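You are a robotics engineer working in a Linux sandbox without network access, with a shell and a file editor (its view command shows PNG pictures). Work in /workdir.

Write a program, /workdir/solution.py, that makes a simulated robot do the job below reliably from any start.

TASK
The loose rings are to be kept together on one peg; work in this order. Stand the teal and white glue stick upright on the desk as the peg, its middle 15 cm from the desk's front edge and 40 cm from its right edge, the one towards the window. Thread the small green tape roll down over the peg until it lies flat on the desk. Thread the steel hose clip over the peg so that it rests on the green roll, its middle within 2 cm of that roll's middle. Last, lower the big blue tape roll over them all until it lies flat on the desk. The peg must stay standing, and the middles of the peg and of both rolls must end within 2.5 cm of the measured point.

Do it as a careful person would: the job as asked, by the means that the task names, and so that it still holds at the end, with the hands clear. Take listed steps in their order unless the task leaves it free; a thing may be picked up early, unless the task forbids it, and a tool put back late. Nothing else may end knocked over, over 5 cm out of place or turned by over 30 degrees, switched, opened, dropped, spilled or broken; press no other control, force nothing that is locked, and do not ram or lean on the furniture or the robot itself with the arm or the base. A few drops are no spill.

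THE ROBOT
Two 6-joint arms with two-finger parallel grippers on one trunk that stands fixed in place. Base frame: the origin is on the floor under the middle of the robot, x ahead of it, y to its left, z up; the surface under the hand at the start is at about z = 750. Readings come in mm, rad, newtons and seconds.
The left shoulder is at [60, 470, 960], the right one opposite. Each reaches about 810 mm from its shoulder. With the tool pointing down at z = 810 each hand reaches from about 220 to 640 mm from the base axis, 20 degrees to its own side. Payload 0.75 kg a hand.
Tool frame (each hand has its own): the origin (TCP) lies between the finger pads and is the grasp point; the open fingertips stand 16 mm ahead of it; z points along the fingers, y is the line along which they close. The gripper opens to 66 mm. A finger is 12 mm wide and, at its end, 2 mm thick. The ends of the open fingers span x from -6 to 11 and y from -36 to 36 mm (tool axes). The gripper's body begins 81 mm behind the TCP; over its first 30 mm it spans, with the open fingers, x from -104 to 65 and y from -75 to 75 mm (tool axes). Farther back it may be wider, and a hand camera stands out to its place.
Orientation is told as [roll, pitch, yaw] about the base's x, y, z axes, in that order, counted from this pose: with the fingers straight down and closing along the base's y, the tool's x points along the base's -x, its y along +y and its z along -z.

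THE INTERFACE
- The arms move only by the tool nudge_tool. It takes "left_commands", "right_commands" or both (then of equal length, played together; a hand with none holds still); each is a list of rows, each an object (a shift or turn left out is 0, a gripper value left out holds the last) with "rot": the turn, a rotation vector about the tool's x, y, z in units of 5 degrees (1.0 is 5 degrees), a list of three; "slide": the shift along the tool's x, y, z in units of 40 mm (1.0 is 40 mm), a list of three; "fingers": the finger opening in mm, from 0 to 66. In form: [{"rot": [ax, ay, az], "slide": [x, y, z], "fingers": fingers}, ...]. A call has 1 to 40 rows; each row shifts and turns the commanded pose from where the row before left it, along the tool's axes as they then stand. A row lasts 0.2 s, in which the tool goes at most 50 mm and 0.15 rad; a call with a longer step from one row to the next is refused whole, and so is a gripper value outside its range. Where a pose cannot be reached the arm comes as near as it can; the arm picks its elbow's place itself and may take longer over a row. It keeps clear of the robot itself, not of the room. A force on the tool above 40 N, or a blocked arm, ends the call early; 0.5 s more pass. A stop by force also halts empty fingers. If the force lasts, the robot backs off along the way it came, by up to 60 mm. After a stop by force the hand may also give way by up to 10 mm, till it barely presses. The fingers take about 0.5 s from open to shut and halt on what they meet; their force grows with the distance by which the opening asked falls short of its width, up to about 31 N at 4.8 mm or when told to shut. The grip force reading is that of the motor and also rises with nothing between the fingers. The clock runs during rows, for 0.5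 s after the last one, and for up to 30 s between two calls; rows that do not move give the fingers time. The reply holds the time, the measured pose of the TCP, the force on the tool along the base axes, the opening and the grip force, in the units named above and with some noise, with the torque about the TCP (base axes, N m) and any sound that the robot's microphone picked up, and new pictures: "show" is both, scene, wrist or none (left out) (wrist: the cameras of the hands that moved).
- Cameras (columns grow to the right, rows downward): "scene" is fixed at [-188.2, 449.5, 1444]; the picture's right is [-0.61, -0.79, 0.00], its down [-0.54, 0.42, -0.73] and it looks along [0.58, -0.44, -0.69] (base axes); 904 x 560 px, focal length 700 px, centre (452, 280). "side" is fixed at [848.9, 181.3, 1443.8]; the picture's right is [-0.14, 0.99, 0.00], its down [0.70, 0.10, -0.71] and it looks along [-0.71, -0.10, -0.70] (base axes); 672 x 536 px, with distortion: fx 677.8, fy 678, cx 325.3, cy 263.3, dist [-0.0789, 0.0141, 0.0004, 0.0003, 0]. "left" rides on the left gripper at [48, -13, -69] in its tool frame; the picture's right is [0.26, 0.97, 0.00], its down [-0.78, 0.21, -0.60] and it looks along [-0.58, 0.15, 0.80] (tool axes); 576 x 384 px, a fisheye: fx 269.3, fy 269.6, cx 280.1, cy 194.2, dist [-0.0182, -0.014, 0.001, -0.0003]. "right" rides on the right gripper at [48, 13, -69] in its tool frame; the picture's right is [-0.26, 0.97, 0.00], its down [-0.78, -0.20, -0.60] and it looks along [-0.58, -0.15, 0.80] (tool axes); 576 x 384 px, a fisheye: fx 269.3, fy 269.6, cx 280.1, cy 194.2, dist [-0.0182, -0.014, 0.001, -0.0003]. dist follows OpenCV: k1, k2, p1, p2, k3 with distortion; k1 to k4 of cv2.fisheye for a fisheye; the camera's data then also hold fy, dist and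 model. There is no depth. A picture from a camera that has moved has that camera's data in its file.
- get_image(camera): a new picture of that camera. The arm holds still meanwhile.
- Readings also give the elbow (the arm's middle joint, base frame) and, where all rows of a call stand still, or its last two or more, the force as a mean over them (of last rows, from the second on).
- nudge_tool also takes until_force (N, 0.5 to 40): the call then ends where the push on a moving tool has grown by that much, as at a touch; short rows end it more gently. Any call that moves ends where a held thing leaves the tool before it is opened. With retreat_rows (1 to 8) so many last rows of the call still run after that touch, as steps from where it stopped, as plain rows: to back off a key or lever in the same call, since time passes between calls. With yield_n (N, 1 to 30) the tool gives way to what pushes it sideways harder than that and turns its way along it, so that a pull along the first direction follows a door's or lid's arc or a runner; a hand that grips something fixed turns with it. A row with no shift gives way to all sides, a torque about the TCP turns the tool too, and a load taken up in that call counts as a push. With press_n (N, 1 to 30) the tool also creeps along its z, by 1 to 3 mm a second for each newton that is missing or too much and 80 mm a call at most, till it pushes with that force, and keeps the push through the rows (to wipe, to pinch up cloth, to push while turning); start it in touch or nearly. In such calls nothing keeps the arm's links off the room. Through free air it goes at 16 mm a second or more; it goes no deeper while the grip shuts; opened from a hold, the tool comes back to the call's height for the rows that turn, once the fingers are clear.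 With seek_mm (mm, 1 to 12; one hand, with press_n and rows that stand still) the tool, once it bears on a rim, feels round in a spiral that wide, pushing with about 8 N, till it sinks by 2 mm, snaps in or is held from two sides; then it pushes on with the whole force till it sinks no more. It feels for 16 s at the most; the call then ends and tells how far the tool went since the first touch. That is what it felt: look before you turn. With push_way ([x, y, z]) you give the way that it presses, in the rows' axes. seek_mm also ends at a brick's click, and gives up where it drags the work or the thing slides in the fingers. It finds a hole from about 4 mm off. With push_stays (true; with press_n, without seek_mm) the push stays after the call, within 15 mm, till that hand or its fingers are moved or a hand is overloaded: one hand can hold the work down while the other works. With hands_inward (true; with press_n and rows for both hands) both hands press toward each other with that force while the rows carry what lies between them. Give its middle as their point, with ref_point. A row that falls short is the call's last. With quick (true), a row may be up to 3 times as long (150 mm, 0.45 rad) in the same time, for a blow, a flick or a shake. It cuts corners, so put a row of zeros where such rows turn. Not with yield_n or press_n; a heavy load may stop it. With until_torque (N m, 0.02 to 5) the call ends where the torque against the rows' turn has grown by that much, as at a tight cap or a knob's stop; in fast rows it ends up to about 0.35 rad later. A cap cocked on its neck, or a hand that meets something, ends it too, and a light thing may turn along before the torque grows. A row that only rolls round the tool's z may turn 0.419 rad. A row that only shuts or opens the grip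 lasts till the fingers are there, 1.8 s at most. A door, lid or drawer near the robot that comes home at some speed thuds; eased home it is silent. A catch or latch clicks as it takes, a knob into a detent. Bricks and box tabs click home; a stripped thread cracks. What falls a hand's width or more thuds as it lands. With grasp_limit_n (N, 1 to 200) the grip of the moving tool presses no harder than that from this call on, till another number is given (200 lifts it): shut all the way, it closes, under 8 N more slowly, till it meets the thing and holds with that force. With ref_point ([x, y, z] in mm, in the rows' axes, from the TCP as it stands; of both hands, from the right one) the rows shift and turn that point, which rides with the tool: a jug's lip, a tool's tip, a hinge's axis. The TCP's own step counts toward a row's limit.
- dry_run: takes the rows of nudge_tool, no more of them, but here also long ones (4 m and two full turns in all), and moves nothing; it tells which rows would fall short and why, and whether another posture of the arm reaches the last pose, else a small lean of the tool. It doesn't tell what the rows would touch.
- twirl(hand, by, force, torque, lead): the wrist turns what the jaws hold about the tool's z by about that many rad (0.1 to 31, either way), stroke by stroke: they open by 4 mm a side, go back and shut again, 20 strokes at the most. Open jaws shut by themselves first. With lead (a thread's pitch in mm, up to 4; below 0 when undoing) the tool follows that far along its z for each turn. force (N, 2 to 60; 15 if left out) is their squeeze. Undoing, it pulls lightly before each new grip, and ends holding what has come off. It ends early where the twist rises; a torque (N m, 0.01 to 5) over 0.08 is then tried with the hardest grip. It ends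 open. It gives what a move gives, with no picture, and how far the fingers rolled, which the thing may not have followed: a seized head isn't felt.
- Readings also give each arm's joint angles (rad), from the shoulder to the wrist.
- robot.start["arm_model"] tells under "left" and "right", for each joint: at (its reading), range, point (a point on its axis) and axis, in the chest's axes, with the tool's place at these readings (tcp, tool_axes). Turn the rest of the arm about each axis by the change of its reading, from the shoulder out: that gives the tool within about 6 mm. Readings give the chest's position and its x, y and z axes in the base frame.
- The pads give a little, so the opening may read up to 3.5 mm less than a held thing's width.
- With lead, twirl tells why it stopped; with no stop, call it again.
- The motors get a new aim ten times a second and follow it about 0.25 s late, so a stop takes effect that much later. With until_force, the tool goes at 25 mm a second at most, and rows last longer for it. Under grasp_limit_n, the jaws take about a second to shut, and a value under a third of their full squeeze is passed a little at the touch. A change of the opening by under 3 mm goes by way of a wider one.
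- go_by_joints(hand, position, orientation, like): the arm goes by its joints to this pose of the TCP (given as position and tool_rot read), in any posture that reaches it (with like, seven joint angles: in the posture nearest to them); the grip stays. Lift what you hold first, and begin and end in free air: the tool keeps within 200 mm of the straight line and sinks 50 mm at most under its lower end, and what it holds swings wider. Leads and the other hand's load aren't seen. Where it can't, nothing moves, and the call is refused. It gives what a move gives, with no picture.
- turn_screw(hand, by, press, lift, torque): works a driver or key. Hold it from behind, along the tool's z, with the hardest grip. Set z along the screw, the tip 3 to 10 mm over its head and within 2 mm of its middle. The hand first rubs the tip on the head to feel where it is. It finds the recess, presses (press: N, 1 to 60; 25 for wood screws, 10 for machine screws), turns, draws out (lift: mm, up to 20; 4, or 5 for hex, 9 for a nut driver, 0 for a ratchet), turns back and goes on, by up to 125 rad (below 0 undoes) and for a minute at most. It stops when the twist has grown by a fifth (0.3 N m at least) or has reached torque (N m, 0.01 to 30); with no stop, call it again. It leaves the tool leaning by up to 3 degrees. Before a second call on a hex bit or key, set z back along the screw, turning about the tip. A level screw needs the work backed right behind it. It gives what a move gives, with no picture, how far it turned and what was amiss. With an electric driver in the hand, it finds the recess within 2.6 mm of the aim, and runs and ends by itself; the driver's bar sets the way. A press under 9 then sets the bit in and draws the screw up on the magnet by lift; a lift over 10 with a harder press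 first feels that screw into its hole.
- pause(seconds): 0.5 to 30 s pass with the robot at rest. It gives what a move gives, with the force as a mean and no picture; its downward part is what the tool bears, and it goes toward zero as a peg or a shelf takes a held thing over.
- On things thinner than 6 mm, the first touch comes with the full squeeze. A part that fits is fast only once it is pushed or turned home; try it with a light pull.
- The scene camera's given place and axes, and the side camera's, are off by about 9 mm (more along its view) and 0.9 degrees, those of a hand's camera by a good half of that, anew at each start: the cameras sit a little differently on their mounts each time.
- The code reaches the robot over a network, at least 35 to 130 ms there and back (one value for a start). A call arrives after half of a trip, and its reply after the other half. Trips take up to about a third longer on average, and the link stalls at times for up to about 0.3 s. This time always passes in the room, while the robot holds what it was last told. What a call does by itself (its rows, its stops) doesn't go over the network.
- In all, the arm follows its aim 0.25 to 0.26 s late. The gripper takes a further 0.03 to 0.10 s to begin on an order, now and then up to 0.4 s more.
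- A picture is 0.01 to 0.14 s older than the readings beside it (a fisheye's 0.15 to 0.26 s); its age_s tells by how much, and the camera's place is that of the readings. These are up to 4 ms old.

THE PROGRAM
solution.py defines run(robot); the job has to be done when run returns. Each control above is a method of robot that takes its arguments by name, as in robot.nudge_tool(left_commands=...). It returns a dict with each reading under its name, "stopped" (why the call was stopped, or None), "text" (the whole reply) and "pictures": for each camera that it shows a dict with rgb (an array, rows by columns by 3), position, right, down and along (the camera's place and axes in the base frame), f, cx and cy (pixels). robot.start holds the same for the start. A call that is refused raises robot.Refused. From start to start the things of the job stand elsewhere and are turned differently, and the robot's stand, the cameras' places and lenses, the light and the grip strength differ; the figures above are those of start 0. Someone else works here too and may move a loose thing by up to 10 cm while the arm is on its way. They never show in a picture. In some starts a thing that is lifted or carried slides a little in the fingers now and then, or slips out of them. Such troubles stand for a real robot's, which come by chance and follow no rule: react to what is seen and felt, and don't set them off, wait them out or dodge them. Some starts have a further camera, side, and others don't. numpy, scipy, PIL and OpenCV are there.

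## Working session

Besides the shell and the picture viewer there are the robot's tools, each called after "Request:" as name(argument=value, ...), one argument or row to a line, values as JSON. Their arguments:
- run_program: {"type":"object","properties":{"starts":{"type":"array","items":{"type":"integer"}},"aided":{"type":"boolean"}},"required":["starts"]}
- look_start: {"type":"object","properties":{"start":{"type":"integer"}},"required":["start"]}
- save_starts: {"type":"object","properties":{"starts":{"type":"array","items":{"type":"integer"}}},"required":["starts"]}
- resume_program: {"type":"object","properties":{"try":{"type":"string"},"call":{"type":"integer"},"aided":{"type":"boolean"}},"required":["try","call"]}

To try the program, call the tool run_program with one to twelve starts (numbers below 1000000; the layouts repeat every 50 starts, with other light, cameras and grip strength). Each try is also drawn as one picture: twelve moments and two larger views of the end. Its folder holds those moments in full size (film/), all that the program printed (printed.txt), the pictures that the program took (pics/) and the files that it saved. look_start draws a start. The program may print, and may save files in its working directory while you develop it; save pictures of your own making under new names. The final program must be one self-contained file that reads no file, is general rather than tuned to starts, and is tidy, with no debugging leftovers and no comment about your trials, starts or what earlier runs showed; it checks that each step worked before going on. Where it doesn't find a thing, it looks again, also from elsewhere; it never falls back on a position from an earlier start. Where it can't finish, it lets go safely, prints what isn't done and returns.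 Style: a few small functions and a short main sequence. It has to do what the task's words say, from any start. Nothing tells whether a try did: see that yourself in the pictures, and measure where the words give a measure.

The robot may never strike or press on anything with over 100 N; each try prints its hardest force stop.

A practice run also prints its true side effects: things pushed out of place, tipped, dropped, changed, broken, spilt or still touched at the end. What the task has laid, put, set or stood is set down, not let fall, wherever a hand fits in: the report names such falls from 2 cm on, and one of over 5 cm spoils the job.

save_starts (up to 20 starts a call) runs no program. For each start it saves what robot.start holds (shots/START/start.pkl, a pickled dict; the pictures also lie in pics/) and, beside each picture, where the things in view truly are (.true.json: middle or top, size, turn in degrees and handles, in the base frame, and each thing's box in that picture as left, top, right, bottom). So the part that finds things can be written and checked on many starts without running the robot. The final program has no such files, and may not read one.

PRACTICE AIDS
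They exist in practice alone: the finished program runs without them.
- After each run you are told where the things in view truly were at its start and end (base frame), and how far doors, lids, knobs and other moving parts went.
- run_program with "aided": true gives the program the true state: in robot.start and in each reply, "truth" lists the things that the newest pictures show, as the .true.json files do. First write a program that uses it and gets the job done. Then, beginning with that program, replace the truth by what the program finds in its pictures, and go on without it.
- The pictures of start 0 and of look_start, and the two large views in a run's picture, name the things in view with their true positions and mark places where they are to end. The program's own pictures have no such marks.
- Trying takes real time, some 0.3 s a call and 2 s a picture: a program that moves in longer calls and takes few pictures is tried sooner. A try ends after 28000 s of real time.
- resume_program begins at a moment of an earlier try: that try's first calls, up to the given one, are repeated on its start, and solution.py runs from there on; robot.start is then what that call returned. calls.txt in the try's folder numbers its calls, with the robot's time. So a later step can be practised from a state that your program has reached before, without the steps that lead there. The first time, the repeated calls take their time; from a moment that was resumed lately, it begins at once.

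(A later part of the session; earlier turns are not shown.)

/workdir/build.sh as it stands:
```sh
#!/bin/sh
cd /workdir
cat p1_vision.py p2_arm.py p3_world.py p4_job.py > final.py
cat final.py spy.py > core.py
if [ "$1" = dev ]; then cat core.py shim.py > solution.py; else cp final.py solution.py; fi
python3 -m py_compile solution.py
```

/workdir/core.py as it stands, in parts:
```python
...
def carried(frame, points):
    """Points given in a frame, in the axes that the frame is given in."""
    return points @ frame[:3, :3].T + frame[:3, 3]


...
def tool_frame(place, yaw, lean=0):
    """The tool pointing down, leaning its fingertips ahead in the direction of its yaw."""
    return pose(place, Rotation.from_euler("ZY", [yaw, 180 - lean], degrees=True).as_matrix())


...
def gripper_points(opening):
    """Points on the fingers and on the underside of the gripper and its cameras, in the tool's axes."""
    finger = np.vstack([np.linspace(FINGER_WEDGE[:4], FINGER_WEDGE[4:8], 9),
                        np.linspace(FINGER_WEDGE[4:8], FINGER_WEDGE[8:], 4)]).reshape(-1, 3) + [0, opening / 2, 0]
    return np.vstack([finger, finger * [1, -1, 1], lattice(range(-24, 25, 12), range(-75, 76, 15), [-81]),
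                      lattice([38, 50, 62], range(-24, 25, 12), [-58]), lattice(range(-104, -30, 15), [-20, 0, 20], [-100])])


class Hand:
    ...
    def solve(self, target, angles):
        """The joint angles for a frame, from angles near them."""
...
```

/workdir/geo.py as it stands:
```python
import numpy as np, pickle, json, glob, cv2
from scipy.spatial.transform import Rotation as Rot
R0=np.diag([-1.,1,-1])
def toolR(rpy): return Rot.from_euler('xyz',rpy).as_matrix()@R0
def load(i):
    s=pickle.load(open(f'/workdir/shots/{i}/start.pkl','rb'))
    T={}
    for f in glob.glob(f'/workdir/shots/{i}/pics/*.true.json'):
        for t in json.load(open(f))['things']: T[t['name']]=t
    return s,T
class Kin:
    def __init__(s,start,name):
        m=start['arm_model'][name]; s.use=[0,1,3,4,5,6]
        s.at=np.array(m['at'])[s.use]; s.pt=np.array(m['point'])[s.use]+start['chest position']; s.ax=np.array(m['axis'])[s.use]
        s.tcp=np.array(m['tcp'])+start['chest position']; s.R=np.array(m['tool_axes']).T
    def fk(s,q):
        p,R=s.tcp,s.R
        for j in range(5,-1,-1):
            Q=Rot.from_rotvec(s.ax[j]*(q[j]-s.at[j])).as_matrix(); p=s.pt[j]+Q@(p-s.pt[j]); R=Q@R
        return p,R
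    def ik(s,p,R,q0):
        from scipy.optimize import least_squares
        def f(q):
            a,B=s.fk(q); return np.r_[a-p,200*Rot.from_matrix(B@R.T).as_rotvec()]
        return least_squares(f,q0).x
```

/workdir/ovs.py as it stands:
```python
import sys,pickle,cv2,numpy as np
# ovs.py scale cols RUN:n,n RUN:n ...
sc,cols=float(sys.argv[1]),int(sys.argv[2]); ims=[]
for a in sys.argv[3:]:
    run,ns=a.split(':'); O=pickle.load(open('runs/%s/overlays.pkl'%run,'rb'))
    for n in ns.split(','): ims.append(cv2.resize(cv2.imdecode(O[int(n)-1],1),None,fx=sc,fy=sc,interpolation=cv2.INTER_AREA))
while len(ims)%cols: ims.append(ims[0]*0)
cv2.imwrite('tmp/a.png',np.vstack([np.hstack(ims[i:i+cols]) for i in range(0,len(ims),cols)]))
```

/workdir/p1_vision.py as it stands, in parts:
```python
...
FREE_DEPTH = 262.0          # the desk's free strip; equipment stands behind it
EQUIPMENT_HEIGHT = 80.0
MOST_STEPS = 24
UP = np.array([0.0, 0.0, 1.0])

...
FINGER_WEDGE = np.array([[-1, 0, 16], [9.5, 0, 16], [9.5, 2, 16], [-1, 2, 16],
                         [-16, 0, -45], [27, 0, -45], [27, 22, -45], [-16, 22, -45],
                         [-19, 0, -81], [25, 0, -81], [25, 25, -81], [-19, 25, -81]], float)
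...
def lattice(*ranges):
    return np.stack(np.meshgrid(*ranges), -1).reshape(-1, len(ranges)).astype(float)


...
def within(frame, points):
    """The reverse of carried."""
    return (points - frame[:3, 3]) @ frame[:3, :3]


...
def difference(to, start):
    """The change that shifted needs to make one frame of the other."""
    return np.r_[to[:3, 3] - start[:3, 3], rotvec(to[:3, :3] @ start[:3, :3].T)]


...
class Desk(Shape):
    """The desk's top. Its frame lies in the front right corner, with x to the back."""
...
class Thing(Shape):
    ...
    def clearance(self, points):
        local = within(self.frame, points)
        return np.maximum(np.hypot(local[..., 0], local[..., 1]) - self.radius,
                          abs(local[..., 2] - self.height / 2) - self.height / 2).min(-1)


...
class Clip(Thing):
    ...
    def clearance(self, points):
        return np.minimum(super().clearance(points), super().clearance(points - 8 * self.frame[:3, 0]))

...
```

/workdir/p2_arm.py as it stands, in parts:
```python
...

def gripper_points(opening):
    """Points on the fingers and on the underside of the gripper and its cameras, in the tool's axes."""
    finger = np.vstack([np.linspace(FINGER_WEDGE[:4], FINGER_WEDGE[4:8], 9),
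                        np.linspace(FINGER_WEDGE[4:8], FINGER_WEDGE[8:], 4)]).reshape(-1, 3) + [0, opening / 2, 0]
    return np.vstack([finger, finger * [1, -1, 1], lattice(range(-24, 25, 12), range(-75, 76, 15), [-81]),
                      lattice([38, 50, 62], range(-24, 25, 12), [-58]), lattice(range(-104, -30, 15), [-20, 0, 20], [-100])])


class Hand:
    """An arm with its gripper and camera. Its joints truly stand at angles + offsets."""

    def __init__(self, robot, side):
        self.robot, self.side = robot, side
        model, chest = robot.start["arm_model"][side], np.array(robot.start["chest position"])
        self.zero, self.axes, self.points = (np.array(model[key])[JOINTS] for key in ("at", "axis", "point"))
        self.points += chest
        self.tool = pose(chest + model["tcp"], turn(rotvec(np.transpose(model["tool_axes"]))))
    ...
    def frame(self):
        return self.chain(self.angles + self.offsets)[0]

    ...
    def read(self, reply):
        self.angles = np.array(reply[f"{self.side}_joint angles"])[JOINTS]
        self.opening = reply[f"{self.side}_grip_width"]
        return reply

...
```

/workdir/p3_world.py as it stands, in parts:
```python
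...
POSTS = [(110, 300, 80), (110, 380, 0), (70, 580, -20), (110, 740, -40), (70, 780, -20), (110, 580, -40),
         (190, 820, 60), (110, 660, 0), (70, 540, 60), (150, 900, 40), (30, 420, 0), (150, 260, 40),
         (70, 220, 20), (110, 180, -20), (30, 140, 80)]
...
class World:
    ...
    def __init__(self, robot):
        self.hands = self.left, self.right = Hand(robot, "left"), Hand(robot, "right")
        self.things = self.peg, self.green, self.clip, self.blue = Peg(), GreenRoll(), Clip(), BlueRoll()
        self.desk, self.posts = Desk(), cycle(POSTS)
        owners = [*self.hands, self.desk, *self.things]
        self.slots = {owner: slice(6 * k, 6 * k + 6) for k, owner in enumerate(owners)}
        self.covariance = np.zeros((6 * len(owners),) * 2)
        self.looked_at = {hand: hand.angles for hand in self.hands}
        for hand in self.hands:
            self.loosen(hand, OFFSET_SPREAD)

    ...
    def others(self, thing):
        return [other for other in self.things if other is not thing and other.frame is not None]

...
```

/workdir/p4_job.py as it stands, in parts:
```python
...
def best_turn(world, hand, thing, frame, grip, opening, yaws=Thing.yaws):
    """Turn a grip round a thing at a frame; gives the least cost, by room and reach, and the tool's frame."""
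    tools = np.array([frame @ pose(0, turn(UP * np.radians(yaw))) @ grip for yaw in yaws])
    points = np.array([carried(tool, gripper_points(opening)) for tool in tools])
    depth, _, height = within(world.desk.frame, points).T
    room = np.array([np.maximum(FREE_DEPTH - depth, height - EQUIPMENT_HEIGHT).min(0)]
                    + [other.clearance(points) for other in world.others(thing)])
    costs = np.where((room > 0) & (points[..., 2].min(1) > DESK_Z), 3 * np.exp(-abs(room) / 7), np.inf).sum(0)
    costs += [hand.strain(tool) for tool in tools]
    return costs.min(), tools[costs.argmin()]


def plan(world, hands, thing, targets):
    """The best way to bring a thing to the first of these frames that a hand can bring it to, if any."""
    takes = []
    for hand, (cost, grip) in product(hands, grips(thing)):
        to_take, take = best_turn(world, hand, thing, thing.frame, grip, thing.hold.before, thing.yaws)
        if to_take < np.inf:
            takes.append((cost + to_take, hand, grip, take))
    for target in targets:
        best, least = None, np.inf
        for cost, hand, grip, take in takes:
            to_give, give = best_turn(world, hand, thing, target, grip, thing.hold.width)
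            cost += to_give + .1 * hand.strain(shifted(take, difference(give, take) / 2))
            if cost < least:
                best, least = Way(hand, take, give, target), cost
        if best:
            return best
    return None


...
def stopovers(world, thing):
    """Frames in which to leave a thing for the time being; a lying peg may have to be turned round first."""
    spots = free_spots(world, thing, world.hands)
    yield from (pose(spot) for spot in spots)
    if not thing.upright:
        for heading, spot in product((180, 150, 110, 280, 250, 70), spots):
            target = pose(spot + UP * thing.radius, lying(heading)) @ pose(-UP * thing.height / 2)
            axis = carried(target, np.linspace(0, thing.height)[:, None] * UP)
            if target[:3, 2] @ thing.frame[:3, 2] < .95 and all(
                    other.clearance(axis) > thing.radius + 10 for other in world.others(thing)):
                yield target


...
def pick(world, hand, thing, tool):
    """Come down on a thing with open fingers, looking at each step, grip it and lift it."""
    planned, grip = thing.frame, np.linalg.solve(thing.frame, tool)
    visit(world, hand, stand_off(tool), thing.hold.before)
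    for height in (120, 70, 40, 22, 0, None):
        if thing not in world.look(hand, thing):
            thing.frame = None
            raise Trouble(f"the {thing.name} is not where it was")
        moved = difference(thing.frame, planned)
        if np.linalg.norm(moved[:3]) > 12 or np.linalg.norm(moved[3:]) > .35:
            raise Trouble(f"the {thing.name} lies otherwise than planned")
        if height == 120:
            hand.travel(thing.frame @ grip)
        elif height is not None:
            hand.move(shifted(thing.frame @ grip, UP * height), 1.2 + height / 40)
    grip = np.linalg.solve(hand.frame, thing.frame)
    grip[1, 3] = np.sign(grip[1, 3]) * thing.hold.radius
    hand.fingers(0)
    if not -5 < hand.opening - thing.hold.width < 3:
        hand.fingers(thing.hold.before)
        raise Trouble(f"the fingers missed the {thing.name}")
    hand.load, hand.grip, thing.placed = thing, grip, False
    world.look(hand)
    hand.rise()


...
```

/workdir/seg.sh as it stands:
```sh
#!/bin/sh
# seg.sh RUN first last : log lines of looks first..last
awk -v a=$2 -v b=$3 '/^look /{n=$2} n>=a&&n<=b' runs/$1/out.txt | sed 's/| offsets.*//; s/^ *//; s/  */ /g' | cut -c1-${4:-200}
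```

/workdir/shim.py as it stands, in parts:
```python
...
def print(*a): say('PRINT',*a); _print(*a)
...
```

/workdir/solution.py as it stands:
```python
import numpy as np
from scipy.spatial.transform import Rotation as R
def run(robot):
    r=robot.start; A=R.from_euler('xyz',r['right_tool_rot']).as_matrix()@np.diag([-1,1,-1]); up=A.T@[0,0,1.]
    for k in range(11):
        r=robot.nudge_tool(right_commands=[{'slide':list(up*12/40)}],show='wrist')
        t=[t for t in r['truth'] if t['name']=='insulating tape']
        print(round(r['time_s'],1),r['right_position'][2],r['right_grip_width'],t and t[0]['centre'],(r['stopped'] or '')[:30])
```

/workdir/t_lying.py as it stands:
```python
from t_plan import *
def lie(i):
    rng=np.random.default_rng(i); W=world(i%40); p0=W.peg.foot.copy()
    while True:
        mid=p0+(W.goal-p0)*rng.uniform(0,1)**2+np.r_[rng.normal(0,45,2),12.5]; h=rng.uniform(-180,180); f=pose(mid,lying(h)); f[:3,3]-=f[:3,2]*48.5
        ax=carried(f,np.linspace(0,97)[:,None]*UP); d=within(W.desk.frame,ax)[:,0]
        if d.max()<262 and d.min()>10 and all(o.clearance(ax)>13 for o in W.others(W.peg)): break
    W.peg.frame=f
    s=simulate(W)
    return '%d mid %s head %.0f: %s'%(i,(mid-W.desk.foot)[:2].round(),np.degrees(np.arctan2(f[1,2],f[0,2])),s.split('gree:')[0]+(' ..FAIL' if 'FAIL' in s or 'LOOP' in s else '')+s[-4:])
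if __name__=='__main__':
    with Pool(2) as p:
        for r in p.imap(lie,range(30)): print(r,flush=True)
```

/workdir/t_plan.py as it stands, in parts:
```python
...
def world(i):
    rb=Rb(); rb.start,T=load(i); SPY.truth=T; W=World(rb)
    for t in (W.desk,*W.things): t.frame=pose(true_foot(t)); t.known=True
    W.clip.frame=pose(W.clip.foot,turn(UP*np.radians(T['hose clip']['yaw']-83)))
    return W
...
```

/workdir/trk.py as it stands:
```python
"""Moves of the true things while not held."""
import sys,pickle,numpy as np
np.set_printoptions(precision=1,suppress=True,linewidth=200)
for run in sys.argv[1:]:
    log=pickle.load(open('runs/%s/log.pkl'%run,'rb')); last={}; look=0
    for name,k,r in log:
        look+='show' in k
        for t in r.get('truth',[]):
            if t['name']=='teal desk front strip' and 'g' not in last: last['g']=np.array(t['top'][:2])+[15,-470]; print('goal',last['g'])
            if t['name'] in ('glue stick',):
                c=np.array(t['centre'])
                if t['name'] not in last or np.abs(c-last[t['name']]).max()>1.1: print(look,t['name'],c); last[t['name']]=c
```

Request:
resume_program(
  try="018_start21",
  call=70,
  aided=true,
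)

```text
start 21: the program ran to its end; ended at 123 s after 11 calls; force stops 0; side effects: insulating tape was let fall 3 cm into its place; picture: runs/019_start21/film.png
truly, at the start (base frame, mm): glue stick middle [465.0, -42.0, 798.0], turned -152.0 degrees; teal desk front strip top [385.0, 350.0, 750.0], turned -90.0 degrees; insulating tape middle [334.0, -51.0, 759.0], turned 0.0 degrees; hose clip middle [326.0, -139.0, 756.0], turned 119.0 degrees; masking tape middle [323.0, 126.0, 762.0], turned -71.0 degrees; blue-spot cap middle [561.0, 33.0, 821.0], turned -90.0 degrees; mode dial middle [546.0, 131.0, 802.0], turned to 0.0 degrees (shut 0.0, open 60.0); green-spot cap middle [561.0, -39.0, 821.0], turned -40.0 degrees; reject bin middle [595.0, -285.0, 775.0], turned -90.0 degrees; blue-topped cylinder middle [561.0, 33.0, 789.0], turned -90.0 degrees; speed dial middle [546.0, 196.0, 802.0], turned to 90.0 degrees (shut 0.0, open 180.0); green-topped cylinder middle [561.0, -39.0, 789.0], turned -40.0 degrees; emergency stop button middle [608.0, 129.0, 819.0], slid to 0.0 (shut 0.0, open 6.0); yellow-spot cap middle [629.0, 33.0, 821.0], turned 10.0 degrees; pass bin middle [595.0, -155.0, 775.0], turned -90.0 degrees; rear belt selector middle [546.0, 262.0, 802.0], turned to 0.0 degrees (shut -45.0, open 45.0)
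truly, at the end (base frame, mm): glue stick middle [405.0, -116.0, 798.0], turned -132.0 degrees; teal desk front strip top [385.0, 350.0, 750.0], turned -90.0 degrees; insulating tape middle [325.0, -55.0, 759.0], turned -8.0 degrees; hose clip middle [326.0, -139.0, 756.0], turned 119.0 degrees; masking tape middle [323.0, 126.0, 762.0], turned -71.0 degrees; green-spot cap middle [561.0, -39.0, 821.0], turned -40.0 degrees; green-topped cylinder middle [561.0, -39.0, 789.0], turned -40.0 degrees; blue-spot cap middle [561.0, 33.0, 821.0], turned -90.0 degrees; blue-topped cylinder middle [561.0, 33.0, 789.0], turned -90.0 degrees; grey test piece tray middle [595.0, -3.0, 759.0], turned -90.0 degrees; mode dial middle [546.0, 131.0, 802.0], turned to 0.0 degrees (shut 0.0, open 60.0); pass bin middle [595.0, -155.0, 775.0], turned -90.0 degrees; orange-spot cap middle [629.0, -39.0, 821.0], turned 60.0 degrees; orange-topped cylinder middle [629.0, -39.0, 789.0], turned 60.0 degrees; yellow-spot cap middle [629.0, 33.0, 821.0], turned 10.0 degrees; front belt selector middle [546.0, 328.0, 802.0], turned to 0.0 degrees (shut -45.0, open 45.0)
truly, parts that move: mode dial turns from 0 (shut) to 60 (open) degrees: 0 at the start, 0 to 0 on the way, 0 at the end; speed dial turns from 0 (shut) to 180 (open) degrees: 90 at the start, 90 to 90 on the way, 90 at the end; emergency stop button slides from 0 (shut) to 6 (open) mm: 0 at the start, 0 to 0 on the way, 0 at the end; rear belt selector turns from -45 (shut) to 45 (open) degrees: 0 at the start, 0 to 0 on the way, 0 at the end; front belt selector turns from -45 (shut) to 45 (open) degrees: 0 at the start, 0 to 0 on the way, 0 at the end; power switch turns from -11 (shut) to 11 (open) degrees: 11 at the start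, 11 to 11 on the way, 11 at the end; jog button slides from 0 (shut) to 3 (open) mm: -0 at the start, -0 to -0 on the way, -0 at the end; reset button slides from 0 (shut) to 3 (open) mm: -0 at the start, -0 to -0 on the way, -0 at the end
115.4 774.3 59.7 [331.0, -54.0, 760.0] 
116.2 776.1 59.7 [327.0, -58.0, 761.0] 
116.9 787.3 59.7 [328.0, -57.0, 773.0] 
117.7 799.2 59.7 [329.0, -57.0, 784.0] 
118.5 812.1 60.7 [329.0, -56.0, 796.0] 
119.6 824.5 0.2 [325.0, -55.0, 759.0] stopped in row 1 (right hand):
120.4 825.2 0.2 [325.0, -55.0, 759.0] 
121.2 833.5 0.2 [325.0, -55.0, 759.0] 
121.9 845.6 0.2 [325.0, -55.0, 759.0] 
122.7 856.5 0.2 [325.0, -55.0, 759.0] 
123.5 868.1 0.2 [325.0, -55.0, 759.0]
```

```bash
cd /workdir && ./build.sh dev; python3 trk.py 018_start9 | head -30; ./seg.sh 018_start9 22 38 130 | grep "^look\|fit glue\|==\|PRINT\|glide\|fingers" | tail -62; python3 ovs.py .45 3 018_start9:22,28,29,31,32,38
```

```text
0 glue stick [469. -89. 798.]
goal [ 400. -120.]
12 glue stick [469. -88. 800.]
12 glue stick [466. -90. 861.]
12 glue stick [439. -98. 838.]
12 glue stick [485. -97. 763.]
22 glue stick [484. -97. 891.]
22 glue stick [284.  20. 886.]
23 glue stick [285.  18. 853.]
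23 glue stick [281.  19. 852.]
23 glue stick [284.  21. 856.]
23 glue stick [282.  17. 852.]
24 glue stick [283.  19. 838.]
25 glue stick [284.  19. 808.]
26 glue stick [286.  21. 788.]
26 glue stick [284.  18. 783.]
26 glue stick [285.  19. 788.]
27 glue stick [283.  17. 768.]
27 glue stick [285.  18. 771.]
28 glue stick [283.  18. 772.]
28 glue stick [285.  20. 763.]
28 glue stick [286.  22. 763.]
fit glue s vis 0.53 match 0.95 shift [-0.1 0.1 -0.2] [-0. 0.1 0.2]
fit glue s vis 0.53 match 0.88 shift [-2.2 0.1 -0.5] [-0. 0. 0.1]
glide right [264. 14.5 798.9] yaw -179 lean 15 err [1.4 1.7 2.6] t=167
glide right [264. 14.5 798.9] yaw -179 lean 15 err [-0.8 -1.5 -3.2] t=168
glide right [264. 14.5 798.9] yaw -179 lean 15 err [1. 0.7 1.7] t=169
glide right [264. 14.5 798.9] yaw -179 lean 15 err [ 0. -0.4 1. ] t=170
look 27 right [264. 14.2 799.9] []
fit glue s vis 0.53 match 0.90 shift [-0.1 0.1 -0.1] [-0. 0. 0.1]
fit glue s vis 0.53 match 0.95 shift [-2.2 0.1 -0.5] [-0. 0. 0.1]
glide right [264.1 14.5 785. ] yaw -180 lean 15 err [-1.6 -1.4 -4.9] t=172
glide right [264.1 14.5 785. ] yaw -180 lean 15 err [ 1.6 -0.2 -0.7] t=173
glide right [264.1 14.5 785. ] yaw -180 lean 15 err [-0.5 -0.1 -0.8] t=174
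look 28 right [263.6 14.4 784.1] []
fit glue s vis 0.53 match 0.97 shift [-0. 0. -0.1] [0. 0. 0.]
fit glue s vis 0.53 match 0.97 shift [-1.9 -0.1 0.5] [ 0. -0. 0.]
glide right [264.1 14.5 770.8] yaw -180 lean 15 err [0.5 0.7 4.5] t=176
glide right [264.1 14.5 770.8] yaw -180 lean 15 err [1.1 1.7 4.2] t=178
glide right [264.1 14.5 770.8] yaw -180 lean 15 err [1.4 2.8 4.3] t=179
look 29 right [265.6 17.3 775.1] []
fit glue s vis 0.53 match 0.90 shift [-0.1 0. -0.1] [-0. 0. 0.]
fit glue s vis 0.57 match 0.65 shift [-2.8 0.1 -0.7] [-0. 0.3 0.1]
fingers 42 -> 41.9
look 30 right [264.8 18.3 774. ] []
fit glue s vis 0.85 match 0.78 shift [-0.4 1.1 1.6] [0.1 0.3 1.2]
glide right [264.9 17.2 900. ] yaw -179 lean 15 err [-0.6 -3.3 -8.7] t=185
glide right [264.3 13.9 900. ] yaw -180 lean 15 err [ 0.7 1.2 -0.8] t=186
glide right [308.4 -5.8 900. ] yaw 180 lean 20 err [-0.7 0.6 5.1] t=188
look 31 right [307.7 -5.2 905.1] ['glue ']
fit glue s vis 0.86 match 0.89 shift [ 0.8 -0.3 -0.5] [-0.1 -0.1 -0.4]
== pick right glue stick [262.1 20.3 772.1] yaw 1 lean 44 call 94
glide right [171.5 33.8 900. ] yaw 1 lean 44 err [ 1. -1.4 -2.2] t=198
look 32 right [172.6 32.4 897.8] ['glue ']
fit glue s vis 0.93 match 0.30 shift [ 6.9 -6.4 -0.4] [-0.1 0.1 -0.4]
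fit glue s vis 0.96 match 0.33 shift [ 9. 4.5 -1.2] [-0.1 0.1 4.1]
PRINT Trying again: the glue stick is not where it was.
glide right [ 300. -380. 980.] yaw 20 lean 0 err [-3.8 2.6 -0.8] t=208
glide left [442.5 302.3 902.7] yaw 60 lean 0 err [-3.9 0.6 -5. ] t=213
look 33 left [438.6 303. 897.8] ['glue ']
fit glue s vis 0.89 match 0.33 shift [-3. -3.1 -0.1] [ 0. 0. -7.2]
glide left [363.9 141.9 902.3] yaw -0 lean 0 err [ 2.3 1.2 -1.3] t=222
look 34 left [366.3 143. 901. ] ['glue ']
fit glue s vis 0.82 match 0.66 shift [-1.4 1.4 1.2] [-0.1 -0.1 2.1]
glide left [324.5 21.7 902. ] yaw 60 lean 0 err [-1. -1.5 0.1] t=235
look 35 left [323.5 20.2 902.1] ['glue ']
fit glue s vis 1.00 match 0.88 shift [-0.7 -1.6 0.3] [-0. -0.1 1.1]
== pick right glue stick [265. 18.6 772.4] yaw 1 lean 45 call 103
glide left [300. 380. 980.] yaw -20 lean 0 err [-1. -1.7 3.4] t=246
glide right [174.7 16.9 900. ] yaw 1 lean 45 err [ 4.4 -0.5 -1.3] t=251
look 36 right [179.1 16.4 898.7] ['glue ']
fit glue s vis 1.00 match 0.61 shift [-3.2 -7. -3.4] [-0.3 0.1 -1.3]
glide right [260.7 17.3 900. ] yaw -0 lean 45 err [-1.5 0.2 -0.3] t=254
look 37 right [259.2 17.5 899.7] ['glue ']
fit glue s vis 0.31 match 0.92 shift [-1.3 2.8 -0.1] [ 0.1 -0. -0. ]
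glide right [261. 18.2 842.4] yaw -0 lean 45 err [ 0. -0.3 2.3] t=258
look 38 right [261.1 17.9 844.7] ['glue ']
fit glue s vis 0.81 match 0.87 shift [ 1.8 0.2 -0.2] [ 0. 0.2 -0.4]
glide right [259.3 19.6 812.3] yaw -0 lean 45 err [ 0.1 2.2 11. ] t=260
glide right [259.3 19.6 812.3] yaw -0 lean 45 err [ 0.4 3. 11.8] t=261
PRINT Trying again: something is in the right hand's way.
== pick right glue stick [259.3 19.6 772.3] yaw -0 lean 45 call 112
glide right [259.7 22.6 900. ] yaw 0 lean 45 err [ 2.1 3.2 -4.8] t=264
glide right [169. 19.8 900. ] yaw -0 lean 45 err [-0.1 2.5 1.3] t=266
```

View /workdir/runs/018_start9/film.png

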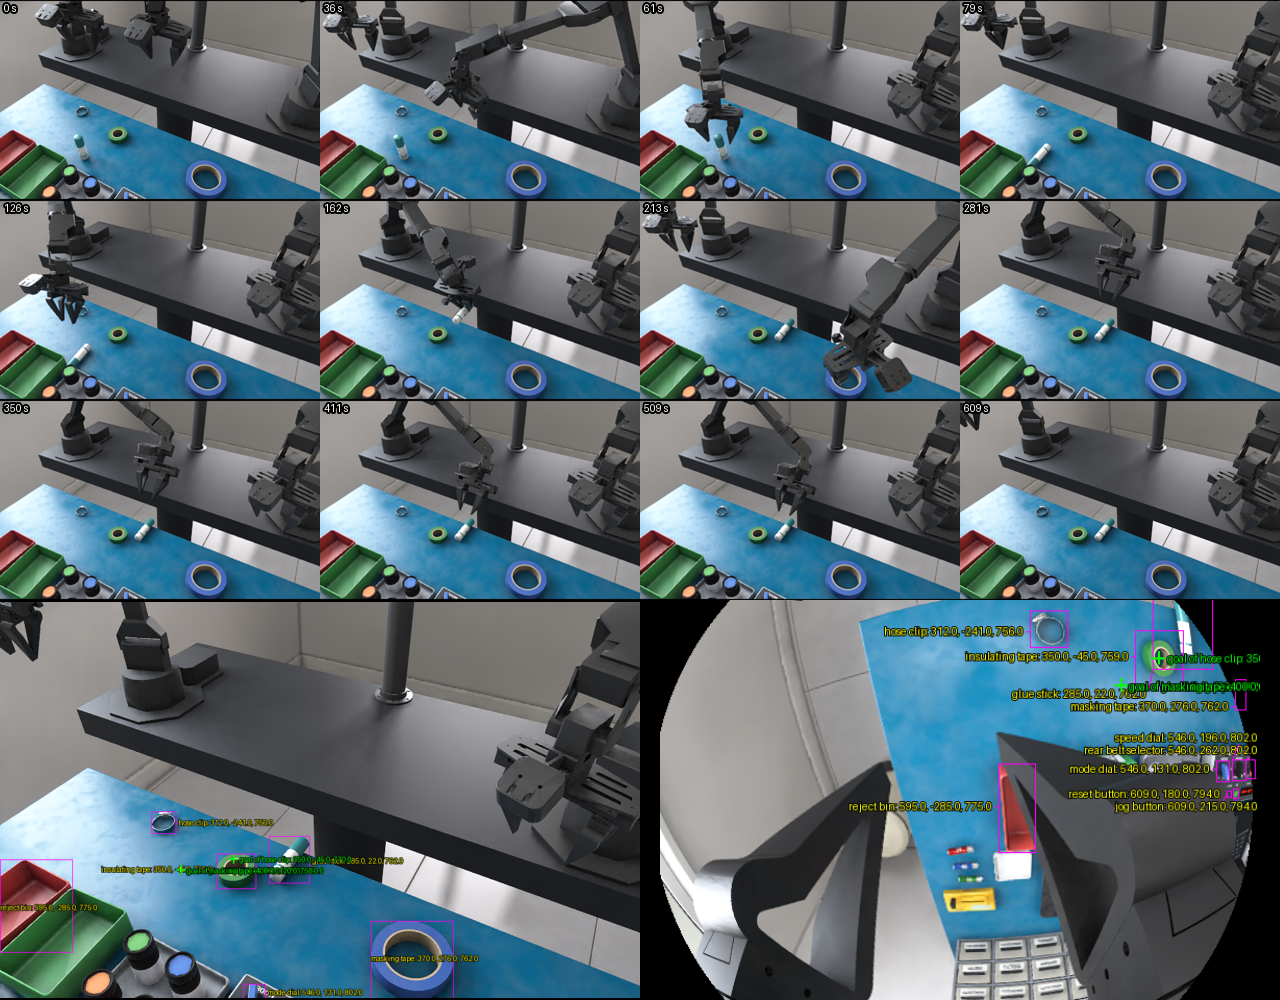

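```bash
cd /workdir && python3 - <<'EOF'
import cv2,numpy as np
from geo import load
s,T=load(0); ims=[]
for c in ('scene','side'):
    p=s['pictures'][c]; im=np.ascontiguousarray(p['rgb'][...,::-1]); A=np.array([p['right'],p['down'],p['along']])
    def pr(x):
        l=A@(np.array(x,float)-p['position']); u=l[:2]/l[2]
        if c=='side': r2=u@u; u=u*(1+p['dist'][0]*r2+p['dist'][1]*r2*r2)
        return tuple((u*p['f']+[p['cx'],p['cy']]).astype(int).tolist())
    for (x,z),col in {(140,890):(0,0,255),(140,840):(0,255,255),(-20,890):(0,255,0)}.items():
        for y in range(-500,500,25): cv2.circle(im,pr([x,y,z]),2,col,-1)
    ims.append(im[:536])
cv2.imwrite('tmp/a.png',np.hstack(ims))
EOF
```

```text
(no output)
```

View /workdir/tmp/a.png

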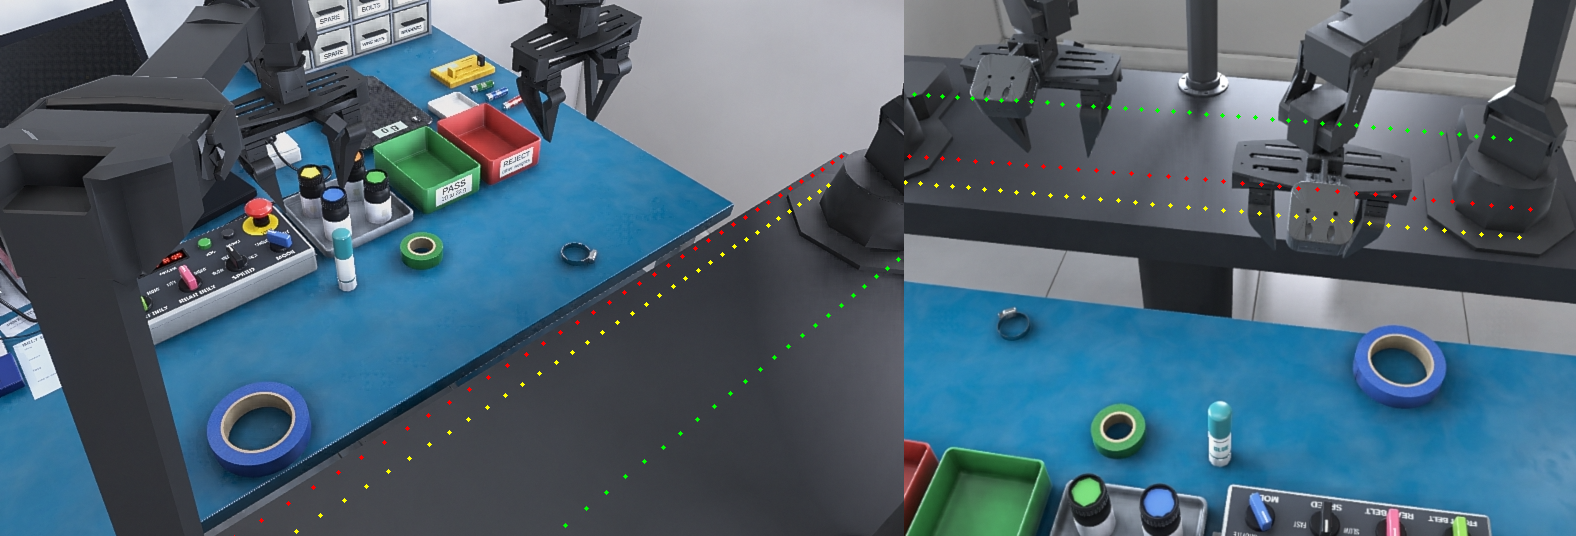

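```bash
cd /workdir && python3 - <<'EOF'
import cv2,numpy as np
from geo import load
s,T=load(0); R=[]
for c,px in (('scene',(640,272)),('side',(276,234))):
    p=s['pictures'][c]; A=np.array([p['right'],p['down'],p['along']]); d=A.T@np.r_[(np.array(px)-[p['cx'],p['cy']])/p['f'],1]; R.append((np.array(p['position'])[[0,2]],d[[0,2]]))
t=np.linalg.solve(np.c_[R[0][1],-R[1][1]],R[1][0]-R[0][0]); print(R[0][0]+t[0]*R[0][1])
print([ (i,load(i)[0]['chest position']) for i in range(0,40,6)])
from core import *
for lean in (45,):
    P=carried(tool_frame([259.5,22,823.5],0,lean),gripper_points(42)); print(P[P[:,0].argsort()[:3]], P[P[:,2].argsort()[:1]])
EOF
```

```text
[188.03912335 832.50907932]
[(0, [0.0, 0.1, 960.1]), (6, [0.1, -0.1, 959.9]), (12, [-0.1, 0.0, 960.0]), (18, [-0.0, -0.1, 959.9]), (24, [0.0, 0.1, 960.1]), (30, [0.2, 0.0, 960.0]), (36, [0.1, -0.1, 959.8])]
[[174.6  46.  820.7]
 [174.6  10.  820.7]
 [174.6  22.  820.7]] [[264.1  43.  805.5]]
```

```bash
cd /workdir && ./seg.sh 018_start1 19 21 130 | grep "^look\|fit glue\|==\|PRINT\|glide\|seen"; python3 - <<'EOF'
s=open('p1_vision.py').read()
s=s.replace("""EQUIPMENT_HEIGHT = 80.0
""","""EQUIPMENT_HEIGHT = 80.0
BEAM_FRONT, BEAM_TOP = 195.0, 840.0     # the robot's own cross beam
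""")
open('p1_vision.py','w').write(s)
s=open('p2_arm.py').read()
a=s.index("def gripper_points("); b=s.index("class Hand:")
s=s[:a]+'''def gripper_points(opening):
    """Points on the fingers, the gripper, its camera and the wrist, in the tool's axes."""
    finger = np.vstack([*np.linspace(FINGER_WEDGE[:4], FINGER_WEDGE[4:8], 9),
                        *np.linspace(FINGER_WEDGE[4:8], FINGER_WEDGE[8:], 4)]) + [0, opening / 2, 0]
    return np.vstack([finger, finger * [1, -1, 1],
                      lattice(range(-24, 25, 12), range(-75, 76, 15), [-81]),
                      lattice([38, 50, 62], range(-24, 25, 12), [-58]),
                      lattice([*range(-104, -30, 15), 65], [-20, 0, 20], [-100]),
                      lattice([-45, 45], [-35, 35], [-150, -220])])


'''+s[b:]
open('p2_arm.py','w').write(s)
s=open('p4_job.py').read()
s=s.replace("""    room = np.array([np.maximum(FREE_DEPTH - depth, height - EQUIPMENT_HEIGHT).min(0)]
                    + [other.clearance(points) for other in world.others(thing)])
""","""    room = np.array([np.maximum(FREE_DEPTH - depth, height - EQUIPMENT_HEIGHT).min(0),
                     np.maximum(points[..., 0] - BEAM_FRONT, points[..., 2] - BEAM_TOP).min(1),
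                     *(other.clearance(points) for other in world.others(thing))])
""")
s=s.replace("""        if to_take < np.inf:
            takes.append((cost + to_take, hand, grip, take))
""","""        failures = sum(np.linalg.norm(difference(take, tried) * [1, 1, 1, 150, 150, 150]) < 20 for tried in world.tried)
        if to_take < np.inf:
            takes.append((cost + to_take + failures, hand, grip, take))
""")
s=s.replace("""            if target[:3, 2] @ thing.frame[:3, 2] < .95 and all(
                    other.clearance(axis) > thing.radius + 10 for other in world.others(thing)):
                yield target
""","""            room = min(within(world.desk.frame, axis)[:, 0].min() - 40,
                       *(other.clearance(axis) for other in world.others(thing)))
            if room > thing.radius + 10 and target[:3, 2] @ thing.frame[:3, 2] < .95:
                yield target
""")
s=s.replace("""    planned, grip = thing.frame, np.linalg.solve(thing.frame, tool)
""","""    planned, grip = thing.frame, np.linalg.solve(thing.frame, tool)
    world.tried.append(tool)
""")
s=s.replace("""    hand.load, hand.grip, thing.placed = thing, grip, False
""","""    hand.load, hand.grip, thing.placed = thing, grip, False
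    world.tried.clear()
""")
open('p4_job.py','w').write(s)
s=open('p3_world.py').read()
s=s.replace("""        self.desk, self.posts = Desk(), cycle(POSTS)
""","""        self.desk, self.posts = Desk(), cycle(POSTS)
        self.tried = []     # the tool's frames in which a grip has lately come to nothing
""")
open('p3_world.py','w').write(s)
EOF
./build.sh dev; export OMP_NUM_THREADS=1; sed -i 's/Pool(4)/Pool(2)/' t_plan.py; python3 t_plan.py > tmp/plan.txt; grep -c "FAIL\|LOOP" tmp/plan.txt; sed -n '2p;4p;8p;18p;21p;23p;30p;31p' tmp/plan.txt;  timeout 400 python3 t_lying.py | cut -c1-170 | grep "FAIL\|LOOP\|\]; glue.*\]; glue"
```

```text
look 19 left [321.8 24.6 898.3] ['glue ']
fit glue s vis 0.85 match 0.80 shift [ 2.4 -4.4 -5.9] [ 0.3 0.2 -1.6]
seen desk err[3.5 4.3 0. ]; blue err[ 0.1 1.4 -0.2]; glue err[ 0.6 0.7 -0.6] 
== pick right glue stick [404. -33.8 770.9] yaw 113 lean -15 call 49
glide left [300. 380. 980.] yaw -20 lean 0 err [-1.3 -0.3 2. ] t=156
glide right [404. -33.8 900. ] yaw 113 lean -15 err [-2. -1.6 -9.1] t=161
look 20 right [401.7 -34.6 891.5] ['glue ']
fit glue s vis 1.00 match 0.67 shift [ 0.7 2.9 -0.4] [ 0.2 -0.1 0.5]
seen glue err[ 0.8 2.6 -0.6]; green err[ 1.8 1.5 -0. ]; blue err[ 0.5 2. -0.1] 
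glide right [401.9 -34.8 900. ] yaw 112 lean -16 err [-0.2 -0.5 -3.6] t=164
glide right [404.2 -31.8 900. ] yaw 113 lean -15 err [-0.2 0.9 0.6] t=165
look 21 right [404. -31. 900.6] ['glue ']
fit glue s vis 0.91 match 0.56 shift [-0. 0.3 -1.2] [-0.1 -0. 0.9]
fit glue s vis 0.91 match 0.68 shift [ 0.6 -0.6 -0.2] [-0.1 -0. 0.3]
seen desk err[4.5 3.8 0. ]; green err[1.6 1.9 0. ]; blue err[ 0.5 2. -0.2] 
PRINT Trying again: the glue stick is not where it was.
glide right [ 300. -380. 980.] yaw 20 lean 0 err [-0.3 0.8 4.1] t=178
glide left [400.6 384.5 900. ] yaw 40 lean 0 err [-2.6 -0.9 -4.3] t=182
0
1 glue:r 50/15 > 50/15 ; gree:r 40/0 > 40/0 ; hose:r 6/5 > 40/5 ; blue:r 80/30 > -10/30 ; 1s
3 glue:r 40/25 > 30/25 ; gree:l -20/10 > -60/10 [ 80. 520.]; gree:r 60/20 > 30/20 ; hose:r 9/5 > 50/5 ; blue:l -70/20 > -80/20 [ 76. 505.]; blue:r 10/25 > -0/25 ; 2s
7 glue:r 20/35 > -0/35 ; gree:l -40/10 > -50/10 [ 66. 505.]; gree:r 60/20 > 40/20 ; hose:r 43/15 > 50/15 ; blue:l 30/20 > -40/20 [ 76. 505.]; blue:r 60/25 > 30/25 ; 2s
17 glue:r 50/25 > 30/25 ; gree:r 110/20 > 30/20 ; hose:r 38/5 > 50/5 ; blue:l -80/20 > -80/20 [ 76. 505.]; blue:r 110/25 > 10/25 ; 2s
20 glue:r 50/35 > 100/35 ; gree:r 90/20 > 30/20 ; hose:r 42/5 > 50/5 ; blue:l -60/15 > -60/15 [ 76. 505.]; blue:r 10/25 > -0/25 ; 1s
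22 glue:r 40/25 > 30/25 ; gree:r 60/30 > -10/30 ; hose:r 63/5 > 50/5 ; blue:l -90/20 > -80/20 [ 76. 505.]; blue:r 110/25 > 20/25 ; 2s
29 glue:l -30/15 > -60/15 [ 78. 445.]; glue:r 60/15 > 50/15 ; gree:l -50/10 > -50/10 [ 66. 490.]; gree:r 60/20 > 50/20 ; hose:r 72/15 > 50/15 ; blue:l -100/20 > -80/20 [ 76. 490.]; blue:r 110/25 > 90/25 ; 2s
30 glue:l -30/15 > -60/15 [ 62. 430.]; glue:r 60/25 > 50/25 ; gree:l -50/10 > -60/10 [ 50. 460.]; gree:r 50/20 > 50/20 ; hose:r 56/15 > 50/15 ; blue:l -90/20 > -70/20 [ 76. 490.]; blue:r 80/25 > 60/25 ; 2s
16 mid [226. 609.] head -55: FAIL no hand can move the glue stick 1s ..FAILk 1s
27 mid [231. 577.] head -64: FAIL no hand can move the glue stick 1s ..FAILk 1s
```

```bash
cd /workdir; ls; wc -l p*.py final.py solution.py; cat build.sh
```

```text
__pycache__
build.sh
core.py
dims.py
fault.py
final.py
fing.pkl
fing.py
fing2.pkl
fing2.py
fits.pkl
geo.py
grips.py
joff.py
lib.py
mkfault.py
mont.py
old
ov.py
ovs.py
p1_vision.py
p2_arm.py
p3_world.py
p4_job.py
pics
poses.pkl
replay.py
res.py
runs
seg.sh
shim.py
shots
slides.py
slips.py
solids.py
solution.py
spy.py
start0
summ.py
t_cal.py
t_cal2.py
t_follow.py
t_lag.py
t_lag2.py
t_lag3.py
t_lying.py
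t_mask.py
t_plan.py
t_posts.py
t_sep.py
t_sep2.py
t_world.py
tmp
trk.py
x_exp.py
   362 p1_vision.py
   166 p2_arm.py
   145 p3_world.py
   295 p4_job.py
   968 final.py
  1048 solution.py
  2984 total
#!/bin/sh
cd /workdir
cat p1_vision.py p2_arm.py p3_world.py p4_job.py > final.py
cat final.py spy.py > core.py
if [ "$1" = dev ]; then cat core.py shim.py > solution.py; else cp final.py solution.py; fi
python3 -m py_compile solution.py
```

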